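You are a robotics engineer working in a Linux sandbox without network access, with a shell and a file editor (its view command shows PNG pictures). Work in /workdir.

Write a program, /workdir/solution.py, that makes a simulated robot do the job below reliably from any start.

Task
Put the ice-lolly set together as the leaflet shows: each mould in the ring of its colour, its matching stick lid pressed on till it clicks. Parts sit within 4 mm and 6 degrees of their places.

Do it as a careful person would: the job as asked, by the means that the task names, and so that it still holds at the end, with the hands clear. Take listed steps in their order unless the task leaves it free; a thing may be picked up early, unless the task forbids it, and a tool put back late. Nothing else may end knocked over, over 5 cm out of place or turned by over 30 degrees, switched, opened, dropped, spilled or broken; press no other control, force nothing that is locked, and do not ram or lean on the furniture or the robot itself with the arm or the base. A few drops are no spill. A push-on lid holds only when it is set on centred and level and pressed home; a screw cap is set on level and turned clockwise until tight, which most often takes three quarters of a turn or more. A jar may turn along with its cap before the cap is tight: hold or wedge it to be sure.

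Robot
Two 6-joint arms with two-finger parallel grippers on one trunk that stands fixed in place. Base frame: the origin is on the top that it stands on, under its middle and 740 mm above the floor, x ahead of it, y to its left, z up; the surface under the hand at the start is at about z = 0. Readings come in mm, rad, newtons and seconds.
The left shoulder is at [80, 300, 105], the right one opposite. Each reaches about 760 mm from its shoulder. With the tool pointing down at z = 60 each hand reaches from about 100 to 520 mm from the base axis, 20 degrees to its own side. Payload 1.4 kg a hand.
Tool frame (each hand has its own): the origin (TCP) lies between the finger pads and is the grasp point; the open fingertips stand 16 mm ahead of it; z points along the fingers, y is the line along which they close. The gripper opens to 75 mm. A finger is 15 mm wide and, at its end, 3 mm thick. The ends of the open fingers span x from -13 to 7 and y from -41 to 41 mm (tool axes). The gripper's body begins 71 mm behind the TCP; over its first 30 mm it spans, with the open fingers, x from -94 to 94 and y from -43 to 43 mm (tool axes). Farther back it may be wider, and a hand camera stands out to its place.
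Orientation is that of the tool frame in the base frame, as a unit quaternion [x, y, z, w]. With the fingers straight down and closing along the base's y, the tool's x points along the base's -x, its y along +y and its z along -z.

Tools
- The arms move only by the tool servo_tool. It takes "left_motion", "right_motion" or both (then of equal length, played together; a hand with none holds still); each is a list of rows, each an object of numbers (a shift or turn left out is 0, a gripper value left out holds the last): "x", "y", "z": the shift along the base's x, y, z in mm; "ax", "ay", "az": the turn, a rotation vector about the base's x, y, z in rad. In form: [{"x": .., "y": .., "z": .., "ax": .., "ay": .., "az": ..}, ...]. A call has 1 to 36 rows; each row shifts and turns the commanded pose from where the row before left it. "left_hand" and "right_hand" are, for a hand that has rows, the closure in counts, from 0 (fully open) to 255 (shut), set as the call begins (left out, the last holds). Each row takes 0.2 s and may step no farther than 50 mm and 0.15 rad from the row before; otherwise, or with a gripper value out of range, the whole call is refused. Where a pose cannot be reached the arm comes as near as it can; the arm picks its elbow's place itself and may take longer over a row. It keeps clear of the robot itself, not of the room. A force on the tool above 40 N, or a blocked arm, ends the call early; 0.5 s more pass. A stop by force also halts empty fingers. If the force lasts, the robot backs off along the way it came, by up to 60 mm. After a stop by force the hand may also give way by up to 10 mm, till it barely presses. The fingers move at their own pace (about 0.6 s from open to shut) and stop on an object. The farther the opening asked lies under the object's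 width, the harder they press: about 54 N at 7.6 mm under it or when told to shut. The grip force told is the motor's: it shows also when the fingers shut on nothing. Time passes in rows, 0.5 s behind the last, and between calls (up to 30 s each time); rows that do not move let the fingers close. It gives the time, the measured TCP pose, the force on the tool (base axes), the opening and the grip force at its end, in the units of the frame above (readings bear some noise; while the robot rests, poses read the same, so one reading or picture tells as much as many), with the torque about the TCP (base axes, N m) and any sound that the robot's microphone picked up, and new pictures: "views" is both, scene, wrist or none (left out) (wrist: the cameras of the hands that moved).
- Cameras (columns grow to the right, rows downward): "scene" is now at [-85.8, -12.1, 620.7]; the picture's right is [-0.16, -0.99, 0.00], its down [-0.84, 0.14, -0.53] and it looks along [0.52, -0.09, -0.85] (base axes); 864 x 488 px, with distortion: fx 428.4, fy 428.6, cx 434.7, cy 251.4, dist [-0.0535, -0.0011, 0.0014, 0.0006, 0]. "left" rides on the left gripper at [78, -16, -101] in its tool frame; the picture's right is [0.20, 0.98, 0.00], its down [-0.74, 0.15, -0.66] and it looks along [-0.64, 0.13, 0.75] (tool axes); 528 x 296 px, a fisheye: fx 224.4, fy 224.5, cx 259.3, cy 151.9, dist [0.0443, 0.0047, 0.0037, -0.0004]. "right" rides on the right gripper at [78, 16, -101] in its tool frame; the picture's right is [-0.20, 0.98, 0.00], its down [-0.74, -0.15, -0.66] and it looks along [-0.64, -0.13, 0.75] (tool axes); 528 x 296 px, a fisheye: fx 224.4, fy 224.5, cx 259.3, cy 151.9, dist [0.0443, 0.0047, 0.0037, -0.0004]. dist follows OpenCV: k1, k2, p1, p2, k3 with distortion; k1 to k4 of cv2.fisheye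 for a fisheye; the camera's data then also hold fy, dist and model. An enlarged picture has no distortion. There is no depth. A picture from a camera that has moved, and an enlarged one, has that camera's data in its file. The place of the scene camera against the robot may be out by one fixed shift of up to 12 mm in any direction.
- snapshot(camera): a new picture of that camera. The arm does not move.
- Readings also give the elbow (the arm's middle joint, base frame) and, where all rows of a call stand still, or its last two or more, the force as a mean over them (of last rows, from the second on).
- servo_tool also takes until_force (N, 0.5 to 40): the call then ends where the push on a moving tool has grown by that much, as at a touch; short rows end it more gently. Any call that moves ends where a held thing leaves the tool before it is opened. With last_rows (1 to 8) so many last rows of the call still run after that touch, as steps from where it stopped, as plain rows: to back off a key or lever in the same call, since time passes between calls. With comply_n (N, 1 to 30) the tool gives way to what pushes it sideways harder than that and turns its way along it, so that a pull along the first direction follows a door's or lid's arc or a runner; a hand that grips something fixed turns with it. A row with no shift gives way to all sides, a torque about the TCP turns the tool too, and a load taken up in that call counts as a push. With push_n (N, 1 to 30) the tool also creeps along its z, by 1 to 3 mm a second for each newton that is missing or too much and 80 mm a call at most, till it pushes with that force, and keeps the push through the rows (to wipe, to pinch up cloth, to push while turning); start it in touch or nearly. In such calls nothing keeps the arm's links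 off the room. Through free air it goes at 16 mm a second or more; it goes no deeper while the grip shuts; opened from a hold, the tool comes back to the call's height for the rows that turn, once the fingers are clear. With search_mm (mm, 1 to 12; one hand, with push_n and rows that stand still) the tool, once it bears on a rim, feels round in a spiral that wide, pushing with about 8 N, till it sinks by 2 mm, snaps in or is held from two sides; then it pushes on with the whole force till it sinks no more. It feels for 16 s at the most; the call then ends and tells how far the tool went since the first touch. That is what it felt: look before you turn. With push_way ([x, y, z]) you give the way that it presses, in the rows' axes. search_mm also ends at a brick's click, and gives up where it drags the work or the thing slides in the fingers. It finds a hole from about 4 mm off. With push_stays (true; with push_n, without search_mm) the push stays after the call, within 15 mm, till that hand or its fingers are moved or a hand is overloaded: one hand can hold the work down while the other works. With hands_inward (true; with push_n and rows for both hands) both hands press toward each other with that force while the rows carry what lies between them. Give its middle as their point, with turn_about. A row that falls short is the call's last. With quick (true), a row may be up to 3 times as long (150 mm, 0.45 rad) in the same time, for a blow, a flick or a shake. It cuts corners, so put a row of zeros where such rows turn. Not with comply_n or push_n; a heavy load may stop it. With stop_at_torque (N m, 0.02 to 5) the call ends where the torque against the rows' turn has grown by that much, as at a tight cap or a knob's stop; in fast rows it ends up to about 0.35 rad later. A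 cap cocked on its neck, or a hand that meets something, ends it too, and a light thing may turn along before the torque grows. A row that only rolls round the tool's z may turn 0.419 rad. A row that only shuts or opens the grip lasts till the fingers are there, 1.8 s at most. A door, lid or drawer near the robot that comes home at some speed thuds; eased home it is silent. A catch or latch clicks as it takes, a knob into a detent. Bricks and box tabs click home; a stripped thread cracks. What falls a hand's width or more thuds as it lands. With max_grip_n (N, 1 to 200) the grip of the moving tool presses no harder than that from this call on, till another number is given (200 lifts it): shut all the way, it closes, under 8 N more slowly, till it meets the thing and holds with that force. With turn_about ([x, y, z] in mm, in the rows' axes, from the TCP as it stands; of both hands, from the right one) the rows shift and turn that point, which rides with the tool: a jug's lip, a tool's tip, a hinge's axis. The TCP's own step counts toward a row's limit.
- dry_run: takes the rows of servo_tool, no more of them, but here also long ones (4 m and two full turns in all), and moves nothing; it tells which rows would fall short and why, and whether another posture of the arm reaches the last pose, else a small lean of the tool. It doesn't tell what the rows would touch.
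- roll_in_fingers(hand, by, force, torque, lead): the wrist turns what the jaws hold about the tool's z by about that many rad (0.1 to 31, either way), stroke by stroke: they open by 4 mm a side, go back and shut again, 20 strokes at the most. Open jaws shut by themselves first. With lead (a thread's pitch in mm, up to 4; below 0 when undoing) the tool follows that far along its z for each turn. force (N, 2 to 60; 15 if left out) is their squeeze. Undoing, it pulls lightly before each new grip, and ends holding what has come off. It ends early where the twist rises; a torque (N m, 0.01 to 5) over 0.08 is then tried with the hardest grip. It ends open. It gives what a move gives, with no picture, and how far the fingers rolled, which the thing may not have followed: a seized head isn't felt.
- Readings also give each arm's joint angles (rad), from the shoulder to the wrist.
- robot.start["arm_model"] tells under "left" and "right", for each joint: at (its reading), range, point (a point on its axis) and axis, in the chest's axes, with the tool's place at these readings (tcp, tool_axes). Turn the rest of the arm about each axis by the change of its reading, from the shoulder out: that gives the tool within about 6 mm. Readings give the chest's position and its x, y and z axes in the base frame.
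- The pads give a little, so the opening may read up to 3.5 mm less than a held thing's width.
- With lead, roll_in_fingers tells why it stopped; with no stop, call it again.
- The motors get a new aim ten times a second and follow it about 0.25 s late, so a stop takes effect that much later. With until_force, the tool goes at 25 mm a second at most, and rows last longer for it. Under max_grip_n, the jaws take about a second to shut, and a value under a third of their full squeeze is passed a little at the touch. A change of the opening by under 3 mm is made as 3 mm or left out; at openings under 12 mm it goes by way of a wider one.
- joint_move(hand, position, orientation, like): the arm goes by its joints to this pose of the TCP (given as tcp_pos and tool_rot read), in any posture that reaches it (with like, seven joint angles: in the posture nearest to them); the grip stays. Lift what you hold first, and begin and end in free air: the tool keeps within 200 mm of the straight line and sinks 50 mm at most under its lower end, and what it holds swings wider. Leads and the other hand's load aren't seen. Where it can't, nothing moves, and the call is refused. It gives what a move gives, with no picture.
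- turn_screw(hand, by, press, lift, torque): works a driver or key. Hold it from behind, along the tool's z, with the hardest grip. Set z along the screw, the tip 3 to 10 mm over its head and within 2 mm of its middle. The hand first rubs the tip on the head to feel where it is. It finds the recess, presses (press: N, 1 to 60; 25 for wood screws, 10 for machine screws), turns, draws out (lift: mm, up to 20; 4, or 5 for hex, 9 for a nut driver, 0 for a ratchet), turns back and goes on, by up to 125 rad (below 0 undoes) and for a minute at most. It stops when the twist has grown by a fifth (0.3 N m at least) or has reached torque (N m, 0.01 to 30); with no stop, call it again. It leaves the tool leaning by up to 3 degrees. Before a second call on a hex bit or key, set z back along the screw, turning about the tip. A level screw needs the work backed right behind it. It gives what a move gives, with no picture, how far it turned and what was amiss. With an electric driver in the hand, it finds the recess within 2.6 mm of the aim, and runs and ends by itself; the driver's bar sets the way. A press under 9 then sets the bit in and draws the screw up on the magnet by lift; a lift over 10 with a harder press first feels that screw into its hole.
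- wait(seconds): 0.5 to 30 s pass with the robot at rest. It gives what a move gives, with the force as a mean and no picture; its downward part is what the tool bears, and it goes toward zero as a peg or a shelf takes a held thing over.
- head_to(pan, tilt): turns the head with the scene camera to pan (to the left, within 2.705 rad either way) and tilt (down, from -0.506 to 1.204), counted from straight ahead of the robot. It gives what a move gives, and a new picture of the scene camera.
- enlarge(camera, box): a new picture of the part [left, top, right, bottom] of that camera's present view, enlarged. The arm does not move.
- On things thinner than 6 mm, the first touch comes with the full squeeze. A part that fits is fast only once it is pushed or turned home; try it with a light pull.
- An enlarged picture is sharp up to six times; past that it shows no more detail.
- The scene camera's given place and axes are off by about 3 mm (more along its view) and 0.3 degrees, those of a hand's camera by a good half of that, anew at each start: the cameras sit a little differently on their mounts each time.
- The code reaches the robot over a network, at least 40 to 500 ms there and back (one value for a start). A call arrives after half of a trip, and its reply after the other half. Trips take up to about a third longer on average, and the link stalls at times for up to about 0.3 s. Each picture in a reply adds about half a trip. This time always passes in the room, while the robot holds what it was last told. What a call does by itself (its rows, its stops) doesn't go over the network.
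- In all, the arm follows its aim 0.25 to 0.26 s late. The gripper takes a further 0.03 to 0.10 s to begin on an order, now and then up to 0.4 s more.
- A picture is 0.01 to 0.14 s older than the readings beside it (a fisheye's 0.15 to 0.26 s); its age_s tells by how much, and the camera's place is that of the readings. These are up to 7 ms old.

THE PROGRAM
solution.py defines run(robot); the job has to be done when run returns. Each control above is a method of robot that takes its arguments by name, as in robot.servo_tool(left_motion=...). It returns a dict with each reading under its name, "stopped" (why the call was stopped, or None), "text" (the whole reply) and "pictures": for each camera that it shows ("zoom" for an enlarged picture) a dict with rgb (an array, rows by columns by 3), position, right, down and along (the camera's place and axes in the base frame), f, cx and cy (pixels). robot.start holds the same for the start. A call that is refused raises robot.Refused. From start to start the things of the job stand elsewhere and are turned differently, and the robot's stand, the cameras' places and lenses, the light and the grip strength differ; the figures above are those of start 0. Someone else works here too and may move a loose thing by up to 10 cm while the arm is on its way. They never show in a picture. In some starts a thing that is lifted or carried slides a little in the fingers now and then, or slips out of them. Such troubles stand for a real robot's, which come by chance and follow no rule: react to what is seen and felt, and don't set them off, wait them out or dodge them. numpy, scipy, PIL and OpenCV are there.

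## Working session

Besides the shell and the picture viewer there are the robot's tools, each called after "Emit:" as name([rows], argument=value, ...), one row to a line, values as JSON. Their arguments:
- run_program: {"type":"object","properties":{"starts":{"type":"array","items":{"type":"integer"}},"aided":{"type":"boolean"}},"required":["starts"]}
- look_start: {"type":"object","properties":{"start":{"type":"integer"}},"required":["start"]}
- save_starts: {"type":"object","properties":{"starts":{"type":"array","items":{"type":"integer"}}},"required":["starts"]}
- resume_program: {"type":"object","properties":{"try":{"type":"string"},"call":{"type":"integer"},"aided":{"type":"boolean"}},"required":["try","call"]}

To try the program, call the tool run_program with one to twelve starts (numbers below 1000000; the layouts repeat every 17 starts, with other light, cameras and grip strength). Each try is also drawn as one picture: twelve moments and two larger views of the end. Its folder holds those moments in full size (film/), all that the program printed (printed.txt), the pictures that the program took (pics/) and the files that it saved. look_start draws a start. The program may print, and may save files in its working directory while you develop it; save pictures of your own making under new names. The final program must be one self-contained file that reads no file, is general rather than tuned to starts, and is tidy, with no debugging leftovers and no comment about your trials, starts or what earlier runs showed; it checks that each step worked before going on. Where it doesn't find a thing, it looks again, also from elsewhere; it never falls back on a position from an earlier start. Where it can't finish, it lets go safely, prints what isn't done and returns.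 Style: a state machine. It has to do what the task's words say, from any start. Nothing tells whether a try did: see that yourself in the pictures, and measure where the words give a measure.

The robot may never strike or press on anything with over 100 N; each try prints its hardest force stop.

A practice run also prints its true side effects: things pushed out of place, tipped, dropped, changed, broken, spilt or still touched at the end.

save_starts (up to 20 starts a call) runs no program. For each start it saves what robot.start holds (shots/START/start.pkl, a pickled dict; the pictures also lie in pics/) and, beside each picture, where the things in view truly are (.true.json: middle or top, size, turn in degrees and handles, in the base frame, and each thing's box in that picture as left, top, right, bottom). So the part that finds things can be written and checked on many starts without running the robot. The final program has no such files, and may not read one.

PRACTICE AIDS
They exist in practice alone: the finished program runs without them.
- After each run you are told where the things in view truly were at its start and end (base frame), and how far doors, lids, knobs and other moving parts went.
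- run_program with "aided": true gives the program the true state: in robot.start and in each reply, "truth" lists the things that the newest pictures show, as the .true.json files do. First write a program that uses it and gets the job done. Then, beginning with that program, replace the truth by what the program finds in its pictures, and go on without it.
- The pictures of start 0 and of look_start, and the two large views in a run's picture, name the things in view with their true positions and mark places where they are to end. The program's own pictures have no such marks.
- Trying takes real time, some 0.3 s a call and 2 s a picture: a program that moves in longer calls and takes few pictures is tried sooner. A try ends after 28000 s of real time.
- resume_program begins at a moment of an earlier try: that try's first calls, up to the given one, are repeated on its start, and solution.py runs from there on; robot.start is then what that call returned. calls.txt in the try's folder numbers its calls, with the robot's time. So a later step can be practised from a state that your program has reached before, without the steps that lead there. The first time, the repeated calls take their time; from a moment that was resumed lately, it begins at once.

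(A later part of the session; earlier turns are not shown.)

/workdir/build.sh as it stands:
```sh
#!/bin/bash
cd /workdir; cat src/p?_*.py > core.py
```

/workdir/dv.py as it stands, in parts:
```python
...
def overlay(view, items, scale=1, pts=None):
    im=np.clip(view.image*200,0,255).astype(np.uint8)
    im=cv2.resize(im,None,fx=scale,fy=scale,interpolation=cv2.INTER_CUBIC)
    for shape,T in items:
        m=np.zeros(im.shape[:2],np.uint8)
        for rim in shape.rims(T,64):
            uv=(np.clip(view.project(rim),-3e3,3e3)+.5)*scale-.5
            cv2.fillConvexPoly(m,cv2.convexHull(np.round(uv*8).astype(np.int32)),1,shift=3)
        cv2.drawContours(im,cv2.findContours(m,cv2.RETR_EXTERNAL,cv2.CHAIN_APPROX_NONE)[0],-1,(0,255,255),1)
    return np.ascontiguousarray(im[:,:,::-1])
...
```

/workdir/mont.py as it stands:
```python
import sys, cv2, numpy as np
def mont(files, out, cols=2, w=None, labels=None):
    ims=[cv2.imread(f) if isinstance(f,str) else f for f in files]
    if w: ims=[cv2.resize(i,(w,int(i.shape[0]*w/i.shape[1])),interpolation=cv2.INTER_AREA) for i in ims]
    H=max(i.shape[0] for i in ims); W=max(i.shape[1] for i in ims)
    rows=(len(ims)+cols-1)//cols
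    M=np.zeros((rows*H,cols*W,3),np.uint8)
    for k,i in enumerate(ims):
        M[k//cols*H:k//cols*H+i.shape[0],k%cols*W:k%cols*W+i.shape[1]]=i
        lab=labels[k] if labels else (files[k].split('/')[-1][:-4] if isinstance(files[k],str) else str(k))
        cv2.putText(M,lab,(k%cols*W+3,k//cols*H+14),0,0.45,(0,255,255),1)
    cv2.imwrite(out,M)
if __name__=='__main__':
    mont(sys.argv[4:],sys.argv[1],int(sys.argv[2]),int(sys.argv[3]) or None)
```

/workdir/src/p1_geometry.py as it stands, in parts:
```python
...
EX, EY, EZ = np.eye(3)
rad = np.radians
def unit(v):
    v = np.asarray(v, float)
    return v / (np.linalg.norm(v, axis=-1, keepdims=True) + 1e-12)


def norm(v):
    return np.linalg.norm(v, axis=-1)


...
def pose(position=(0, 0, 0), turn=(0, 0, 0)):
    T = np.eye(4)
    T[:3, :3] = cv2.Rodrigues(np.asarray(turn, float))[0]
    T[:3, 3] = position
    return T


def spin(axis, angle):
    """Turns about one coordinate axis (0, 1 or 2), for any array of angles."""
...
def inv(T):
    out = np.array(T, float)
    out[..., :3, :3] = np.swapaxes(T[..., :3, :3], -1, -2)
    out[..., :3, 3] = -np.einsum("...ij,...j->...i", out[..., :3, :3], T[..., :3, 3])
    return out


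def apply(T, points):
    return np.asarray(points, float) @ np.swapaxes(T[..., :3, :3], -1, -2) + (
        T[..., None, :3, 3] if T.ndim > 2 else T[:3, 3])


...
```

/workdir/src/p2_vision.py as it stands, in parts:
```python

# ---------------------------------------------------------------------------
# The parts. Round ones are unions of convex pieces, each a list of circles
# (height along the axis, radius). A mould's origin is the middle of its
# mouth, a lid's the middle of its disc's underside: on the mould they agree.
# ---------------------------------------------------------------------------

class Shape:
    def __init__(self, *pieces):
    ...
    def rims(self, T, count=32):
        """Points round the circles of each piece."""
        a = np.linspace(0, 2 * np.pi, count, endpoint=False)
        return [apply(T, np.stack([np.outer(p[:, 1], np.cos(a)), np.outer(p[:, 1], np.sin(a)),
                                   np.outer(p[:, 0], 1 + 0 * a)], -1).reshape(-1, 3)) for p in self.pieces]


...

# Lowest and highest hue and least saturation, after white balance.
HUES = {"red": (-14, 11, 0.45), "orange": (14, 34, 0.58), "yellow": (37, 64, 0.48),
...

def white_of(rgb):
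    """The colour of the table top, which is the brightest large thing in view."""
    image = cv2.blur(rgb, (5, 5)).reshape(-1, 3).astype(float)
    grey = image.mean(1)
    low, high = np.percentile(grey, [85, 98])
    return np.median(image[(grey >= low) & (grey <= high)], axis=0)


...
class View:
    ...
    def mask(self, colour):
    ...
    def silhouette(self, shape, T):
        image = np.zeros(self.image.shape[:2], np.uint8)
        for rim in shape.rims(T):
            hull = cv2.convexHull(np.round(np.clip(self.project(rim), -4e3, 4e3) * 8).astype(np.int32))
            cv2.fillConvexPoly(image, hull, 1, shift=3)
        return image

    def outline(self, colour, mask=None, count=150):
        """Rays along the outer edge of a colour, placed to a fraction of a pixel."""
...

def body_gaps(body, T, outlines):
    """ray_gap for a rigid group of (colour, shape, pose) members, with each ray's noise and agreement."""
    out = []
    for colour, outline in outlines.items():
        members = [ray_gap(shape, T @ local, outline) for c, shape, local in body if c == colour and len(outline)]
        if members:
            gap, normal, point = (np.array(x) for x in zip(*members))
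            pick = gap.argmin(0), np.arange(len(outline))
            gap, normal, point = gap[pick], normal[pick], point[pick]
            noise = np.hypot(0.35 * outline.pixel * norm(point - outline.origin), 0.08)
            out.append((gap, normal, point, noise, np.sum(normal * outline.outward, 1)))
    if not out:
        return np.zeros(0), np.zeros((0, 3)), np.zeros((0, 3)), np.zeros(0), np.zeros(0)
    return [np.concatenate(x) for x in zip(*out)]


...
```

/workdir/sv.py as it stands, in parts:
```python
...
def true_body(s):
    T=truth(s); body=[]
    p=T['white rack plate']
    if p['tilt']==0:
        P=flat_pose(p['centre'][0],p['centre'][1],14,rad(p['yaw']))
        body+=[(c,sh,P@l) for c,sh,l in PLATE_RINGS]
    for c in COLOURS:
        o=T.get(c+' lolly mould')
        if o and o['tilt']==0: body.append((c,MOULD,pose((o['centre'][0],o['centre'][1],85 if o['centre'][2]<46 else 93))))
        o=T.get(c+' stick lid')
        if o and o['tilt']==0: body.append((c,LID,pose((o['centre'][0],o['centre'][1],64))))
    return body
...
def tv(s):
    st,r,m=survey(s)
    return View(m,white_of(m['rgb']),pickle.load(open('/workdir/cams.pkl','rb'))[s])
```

View /workdir/v/a.png

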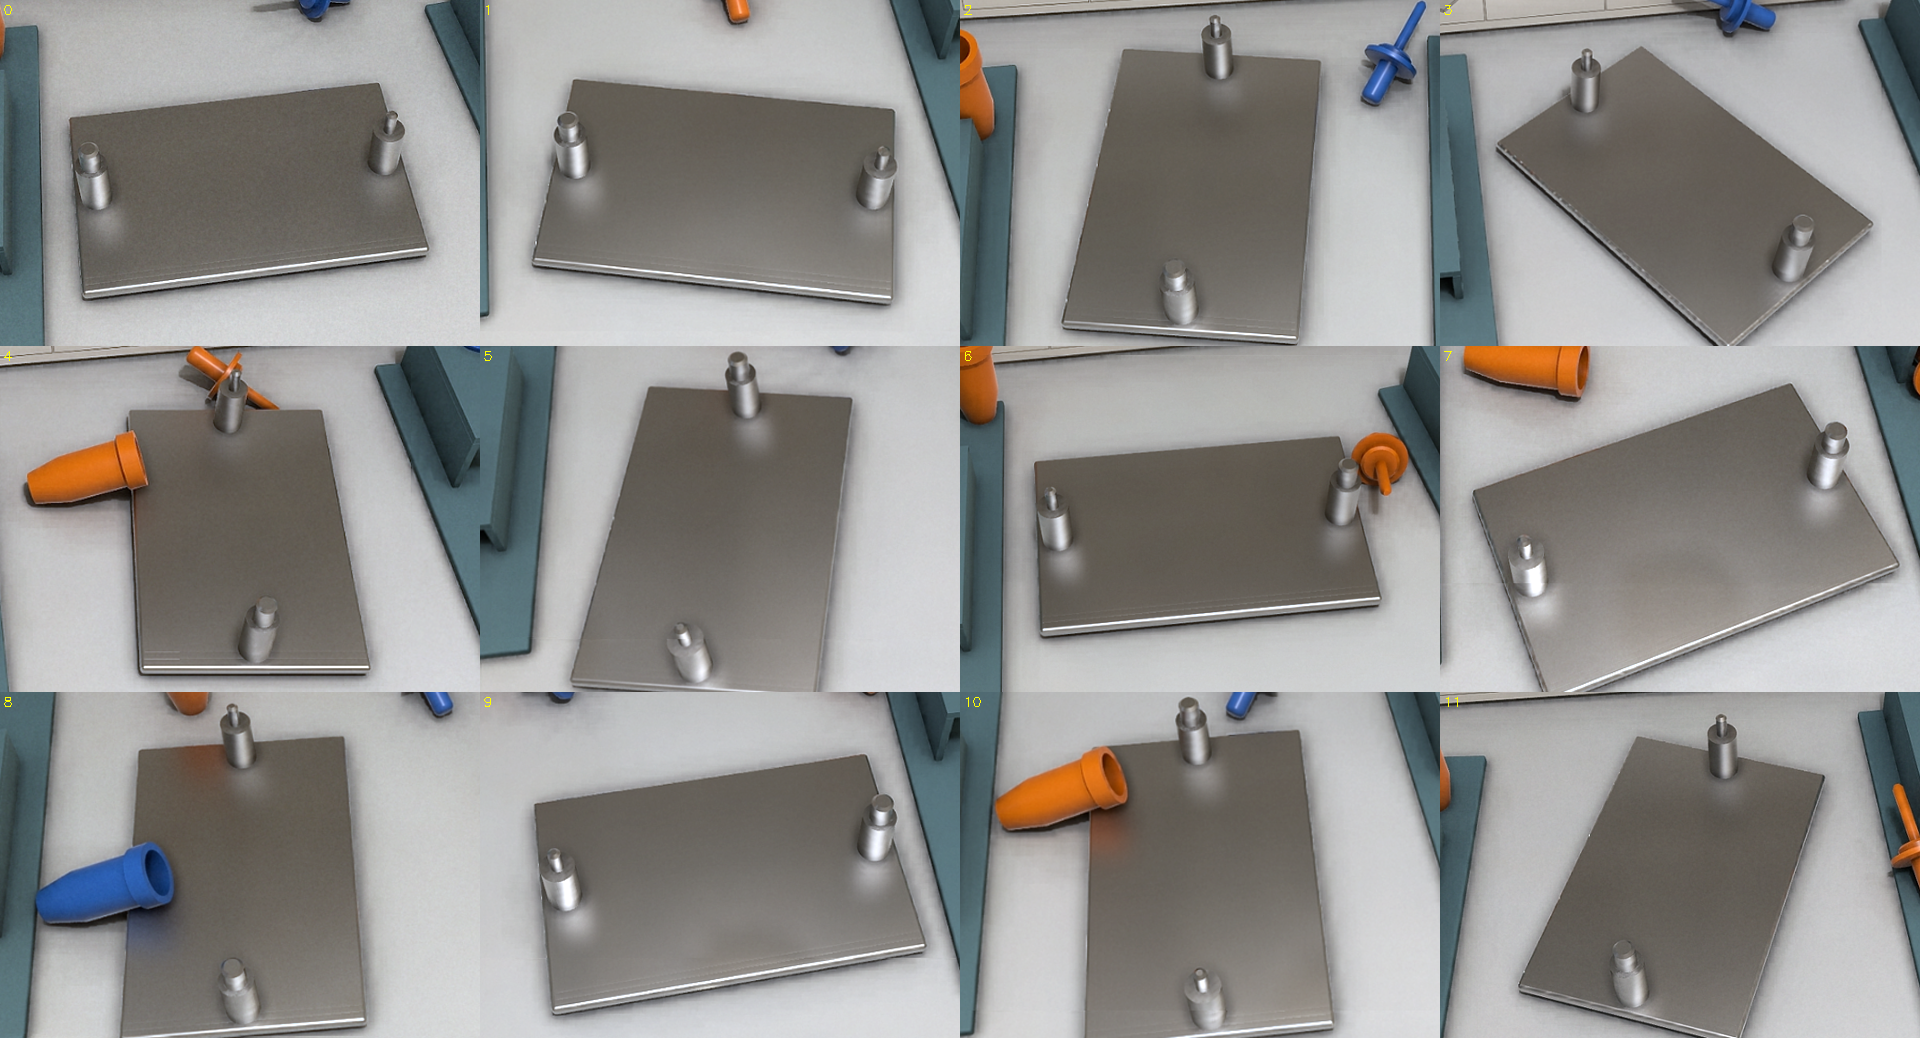

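```bash
cd /workdir && python3 - <<'EOF'
s=open('src/p2_vision.py').read()
pics=s[s.index('# ---------------------------------------------------------------------------\n# Pictures'):s.index('# ---------------------------------------------------------------------------\n# Fitting round')]
fit=s[s.index('def body_gaps'):]
open('src/old_vision.txt','w').write(s)
EOF
rm src/p2_vision.py
cat > src/p2_shapes.py <<'EOF'


# ---------------------------------------------------------------------------
# Shapes. Each tells its distance from points, its distance from rays and the
# corners of its convex pieces.
# ---------------------------------------------------------------------------

COARSE_TURNS = np.linspace(0, np.pi, 19)
FINE_TURNS = np.linspace(-1, 1, 11) * np.pi / 22


class Round:
    """A union of convex pieces about the z axis, each a list of circles (height, radius) from the top down."""

    def __init__(self, *pieces):
        self.pieces = [np.array(piece, float) for piece in pieces]
        self.height, self.radius = np.vstack(self.pieces).T
        sizes = [len(piece) for piece in pieces]
        self.first = np.cumsum([0] + sizes[:-1])
        self.piece_of = np.repeat(np.arange(len(sizes)), sizes)
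        self.solid = min(sizes) > 1

    def corners(self, T, count=32):
        a = np.linspace(0, 2 * np.pi, count, endpoint=False)
        return [apply(T, np.stack([np.outer(p[:, 1], np.cos(a)), np.outer(p[:, 1], np.sin(a)),
                                   np.outer(p[:, 0], 1 + 0 * a)], -1).reshape(-1, 3)) for p in self.pieces]

    def lowest(self, T):
        """The lowest point of the shape at a pose."""
        down = unit(T[2, 2] * T[:3, 2] - EZ) * (abs(T[2, 2]) < 0.99999)
        points = T[:3, 3] + self.height[:, None] * T[:3, 2] + self.radius[:, None] * down
        return points[points[:, 2].argmin()]

    def skin(self, spacing):
        """Points spread over the surface."""
        points = []
        for piece in self.pieces:
            for z in np.linspace(piece[0, 0], piece[-1, 0], 2 + int((piece[0, 0] - piece[-1, 0]) / spacing)):
                r = np.interp(-z, -piece[:, 0], piece[:, 1])
                a = np.linspace(0, 2 * np.pi, 3 + int(2 * np.pi * r / spacing), endpoint=False)
                points.append(np.c_[r * np.cos(a), r * np.sin(a), z + 0 * a])
        return np.vstack(points)

    def distance(self, points):
        r, z = np.hypot(points[..., 0], points[..., 1]), points[..., 2]
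        out = []
        for piece in self.pieces:
            side = r - np.interp(-z, -piece[:, 0], piece[:, 1])
            end = np.maximum(z - piece[0, 0], piece[-1, 0] - z)
            out.append(np.hypot(np.maximum(side, 0), np.maximum(end, 0)) + np.minimum(np.maximum(side, end), 0))
        return np.min(out, 0)

    def ray_gap(self, T, outline):
        """For each ray: its signed distance from the silhouette, the normal and the nearest point."""
        o, d, axis, origin = outline.origin, outline.ray, T[:3, 2], T[:3, 3]
        rows = np.arange(len(d))
        cosine = d @ axis
        sine = np.sqrt(np.maximum(1 - cosine ** 2, 1e-12))
        e1 = (axis - cosine[:, None] * d) / sine[:, None]
        u = np.sum((o - origin) * e1, 1)
        across = o - origin - u[:, None] * e1 - np.sum((o - origin) * d, 1)[:, None] * d
        v, e2 = norm(across), unit(across)

        def gaps(turns):
            c, s = np.cos(turns), np.sin(turns)
            reach = ((sine[:, None] * c)[..., None] * self.height
                     + np.hypot(cosine[:, None] * c, s)[..., None] * self.radius)
            return (u[:, None] * c + v[:, None] * s)[..., None] - reach

        coarse = np.minimum.reduceat(gaps(COARSE_TURNS[None]), self.first, axis=2)
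        piece = coarse.max(1).argmin(1)
        turns = COARSE_TURNS[coarse[rows, :, piece].argmax(1)][:, None] + FINE_TURNS
        fine = np.where((self.piece_of == piece[:, None])[:, None], gaps(turns), np.inf)
        best = fine.min(2).argmax(1)
        circle = fine[rows, best].argmin(1)
        turn = turns[rows, best][:, None]
        normal = np.cos(turn) * e1 + np.sin(turn) * e2
        on_rim = (origin + self.height[circle, None] * axis
                  + self.radius[circle, None] * unit(normal - (normal @ axis)[:, None] * axis))
        side = np.cross(axis, normal)
        slant = np.sum(d * side, 1)
        depth = (np.sum((origin - o) * side, 1) * slant + 0.02 * np.sum((on_rim - o) * d, 1)) / (slant ** 2 + 0.02)
        return fine[rows, best, circle], normal, o + depth[:, None] * d


class Box:
    """A box between two corners, with holes (x, y, radius) along z."""

    solid = True

    def __init__(self, low, high, holes=()):
        self.low, self.high, self.holes = np.array(low, float), np.array(high, float), holes
        self.middle, self.half = (self.low + self.high) / 2, (self.high - self.low) / 2

    def corners(self, T, count=None):
        return [apply(T, list(product(*zip(self.low, self.high))))]

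    def skin(self, spacing):
        points = np.array(list(product(*(np.linspace(a, b, 2 + int((b - a) / spacing))
                                         for a, b in zip(self.low, self.high)))))
        return points[self.distance(points) < 0.1]

    def distance(self, points):
        beyond = np.abs(points - self.middle) - self.half
        out = norm(np.maximum(beyond, 0)) + np.minimum(beyond.max(-1), 0)
        for x, y, radius in self.holes:
            out = np.maximum(out, radius - np.hypot(points[..., 0] - x, points[..., 1] - y))
        return out

    def ray_gap(self, T, outline):
        o, d = apply(inv(T), outline.origin) - self.middle, outline.ray @ T[:3, :3]
        rows = np.arange(len(d))
        normals = unit(np.cross(d[:, None], np.eye(3)))
        normals *= np.sign(np.sum(normals * o[:, None], -1, keepdims=True))
        gaps = np.sum(normals * o[:, None], -1) - np.abs(normals) @ self.half
        edge = gaps.argmax(1)
        normal, flat = normals[rows, edge], d * (1 - np.eye(3)[edge])
        depth = np.sum((np.sign(normal) * self.half - o) * flat, 1) / (np.sum(flat * flat, 1) + 1e-9)
        return gaps[rows, edge], normal @ T[:3, :3].T, outline.origin + depth[:, None] * outline.ray

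    def ray_hit(self, T, origin, rays):
        """How far each ray runs until it meets the box."""
        o, d = apply(inv(T), origin), rays @ T[:3, :3] + 1e-9
        a, b = (self.low - o) / d, (self.high - o) / d
        enter, leave = np.minimum(a, b).max(-1), np.maximum(a, b).min(-1)
        return np.where((enter < leave) & (enter > 0), enter, np.inf)


# ---------------------------------------------------------------------------
# The things on the table, each a list of members (colour, shape, pose).
# A mould's origin is the middle of its mouth and a lid's the middle of its
# disc's underside, so the two agree on a closed mould. The plate's origin is
# the middle of its upper face; its large hole and the stand's thick pin are at +x.
# ---------------------------------------------------------------------------

HERE = np.eye(4)
MOULD = Round([(0, 21), (-14, 21)], [(-14, 18), (-57, 18), (-85, 11.5)])
LID = Round([(36, 4), (34.8, 6.8), (32, 8), (4, 8)], [(4, 20.5), (3, 21.5), (0, 21.5)],
            [(0, 15.5), (-6, 15.5), (-8, 13.5)], [(-8, 4), (-49, 4), (-52, 1.5)])
SHAPES = {"mould": MOULD, "lid": LID}
RINGS = {"yellow": (64, 46), "orange": (0, 46), "red": (-64, 46),
         "purple": (64, -46), "blue": (0, -46), "green": (-64, -46)}
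COLOURS = tuple(RINGS)
PIN_X, PIN_TOP, PLATE_TOP, MOULD_TOP = 104.0, 68.0, 54.0, 93.0
PIN_RADII = (4.0, 7.0)
LID_HOLES = [(x, y, 15) for x in (47, 122) for y in (-80, 0, 80)]
LID_RACK_TOP = 64.0


def board_with_rack(near, far, top, holes):
    boxes = [Box((-155, -140, 0), (155, 140, 8)), Box((near, -120, top - 6), (far, 120, top), holes),
             Box((near, -120, 8), (far, -114, top)), Box((near, 114, 8), (far, 120, top))]
    return [("teal", box, HERE) for box in boxes]


MODELS = {
    "plate": [(None, Box((-118, -76, -6), (118, 76, 0), [xy + (19,) for xy in RINGS.values()]), HERE),
              (None, Box((-26, -4, 0), (26, 4, 28)), HERE)]
    + [(colour, Round([(0, 27)]), pose(xy + (0,))) for colour, xy in RINGS.items()],
    "stand": [("steel", Box((-120, -78, 0), (120, 78, 8)), HERE)]
    + [(None, Round([(48, 11), (8, 11)], [(PIN_TOP, r), (48, r)]), pose((x, 0, 0)))
       for x, r in zip((-PIN_X, PIN_X), PIN_RADII)],
    "mould rack": board_with_rack(-80, 75, 44, [(x, y, 19) for x in (-45, 40) for y in (-80, 0, 80)]),
    "lid rack": board_with_rack(17.5, 152, LID_RACK_TOP, LID_HOLES),
    "leaflet": [(None, Box((0, -211, 0), (6, 211, 299)), spin(1, rad(30)))],
    "basket": [(None, Box((-155, -76, 0), (155, 76, 92)), HERE), (None, Box((-140, -60, 0), (140, 76, 138)), HERE)],
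    "table": [(None, Box((-850, 0, -50), (0, 1220, 0)), HERE), (None, Box((0, -50, 0), (50, 1220, 900)), HERE),
              (None, Box((-1400, -50, 0), (0, 0, 900)), HERE)],
    "mast": [(None, Round([(40, 56), (0, 56)], [(560, 34), (40, 34)]), HERE)],
}


class Thing:
    def __init__(self, kind, T, colour=None):
        self.kind, self.colour, self.T = kind, colour, T
        self.name = f"{colour} {kind}" if colour else kind
        self.shape = SHAPES.get(kind)
        self.members = [(colour, self.shape, HERE)] if self.shape else MODELS[kind]
        self.sure = True

    def placed(self, T=None):
        T = self.T if T is None else T
        return [(colour, shape, T @ local) for colour, shape, local in self.members]

    def skin(self, spacing=9.0):
        return np.vstack([apply(local, shape.skin(spacing)) for _, shape, local in self.members if shape.solid])

    def middle(self, T=None):
        height = (self.shape.height.min() + self.shape.height.max()) / 2 if self.shape else 0.0
        return apply(self.T if T is None else T, height * EZ)


class Obstacles:
    """Solid members that spheres have to keep clear of."""

    def __init__(self, members):
        self.solids = []
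        for _, shape, T in members:
            if shape.solid:
                corners = np.vstack(shape.corners(T, 12))
                self.solids.append((shape, inv(T), corners.min(0) - 1, corners.max(0) + 1))

    def clearance(self, centres, radii, enough):
        """The least gap of each set of spheres (the last but one axis), counted up to enough."""
        points = centres.reshape(-1, 3)
        radii = np.broadcast_to(radii, centres.shape[:-1]).ravel()
        gap = np.full(len(points), float(enough))
        if len(points):
            low, high = (points.T - radii - enough).copy(), (points.T + radii + enough).copy()
            least, most = low.min(1), high.max(1)
            for shape, to_local, a, b in self.solids:
                if np.all(least < b) and np.all(most > a):
                    near = np.flatnonzero((low[2] < b[2]) & (low[1] < b[1]) & (high[1] > a[1])
                                          & (low[0] < b[0]) & (high[0] > a[0]))
                    if len(near):
                        gap[near] = np.minimum(gap[near], shape.distance(apply(to_local, points[near])) - radii[near])
        return gap.reshape(centres.shape[:-1]).min(-1)
EOF
python3 - <<'EOF'
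s=open('/workdir/src/old_vision.txt').read()
hues=s[s.index('# Lowest and highest hue'):s.index('# ---------------------------------------------------------------------------\n# Pictures')]
pics=s[s.index('def white_of'):s.index('# ---------------------------------------------------------------------------\n# Fitting round')]
fit=s[s.index('def body_gaps'):]
out='\n\n# ---------------------------------------------------------------------------\n# Pictures\n# ---------------------------------------------------------------------------\n\n'+hues+pics+'# ---------------------------------------------------------------------------\n# Fitting shapes to outlines\n# ---------------------------------------------------------------------------\n\n'+fit
out=out.replace('ray_gap(shape, T @ local, outline)','shape.ray_gap(T @ local, outline)').replace('shape.rims(T)','shape.corners(T)')
open('/workdir/src/p3_vision.py','w').write(out)
g=open('/workdir/src/p1_geometry.py').read()
if 'itertools' not in g: g='from itertools import product\n\n'+g
open('/workdir/src/p1_geometry.py','w').write(g)
EOF
sed -i 's/shape.rims(T,64)/shape.corners(T,64)/' dv.py
sed -i "s/for c,sh,l in PLATE_RINGS/for c,sh,l in MODELS['plate'][2:]/" sv.py
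./build.sh; python3 - <<'EOF'
from sv import *
from mont import mont
ims=[]
for s in (2,10,15,6):
    v=tv(s)
    h,sat,val=np.moveaxis(v.hsv,-1,0)
    ims+=[cv2.resize(np.clip(sat*900,0,255).astype(np.uint8)[...,None].repeat(3,2),(800,450),interpolation=cv2.INTER_AREA), cv2.resize((v.mask('teal')*255)[...,None].repeat(3,2),(800,450),interpolation=cv2.INTER_AREA)]
mont(ims,'v/a.png',2)
EOF
```

```text
(no output)
```

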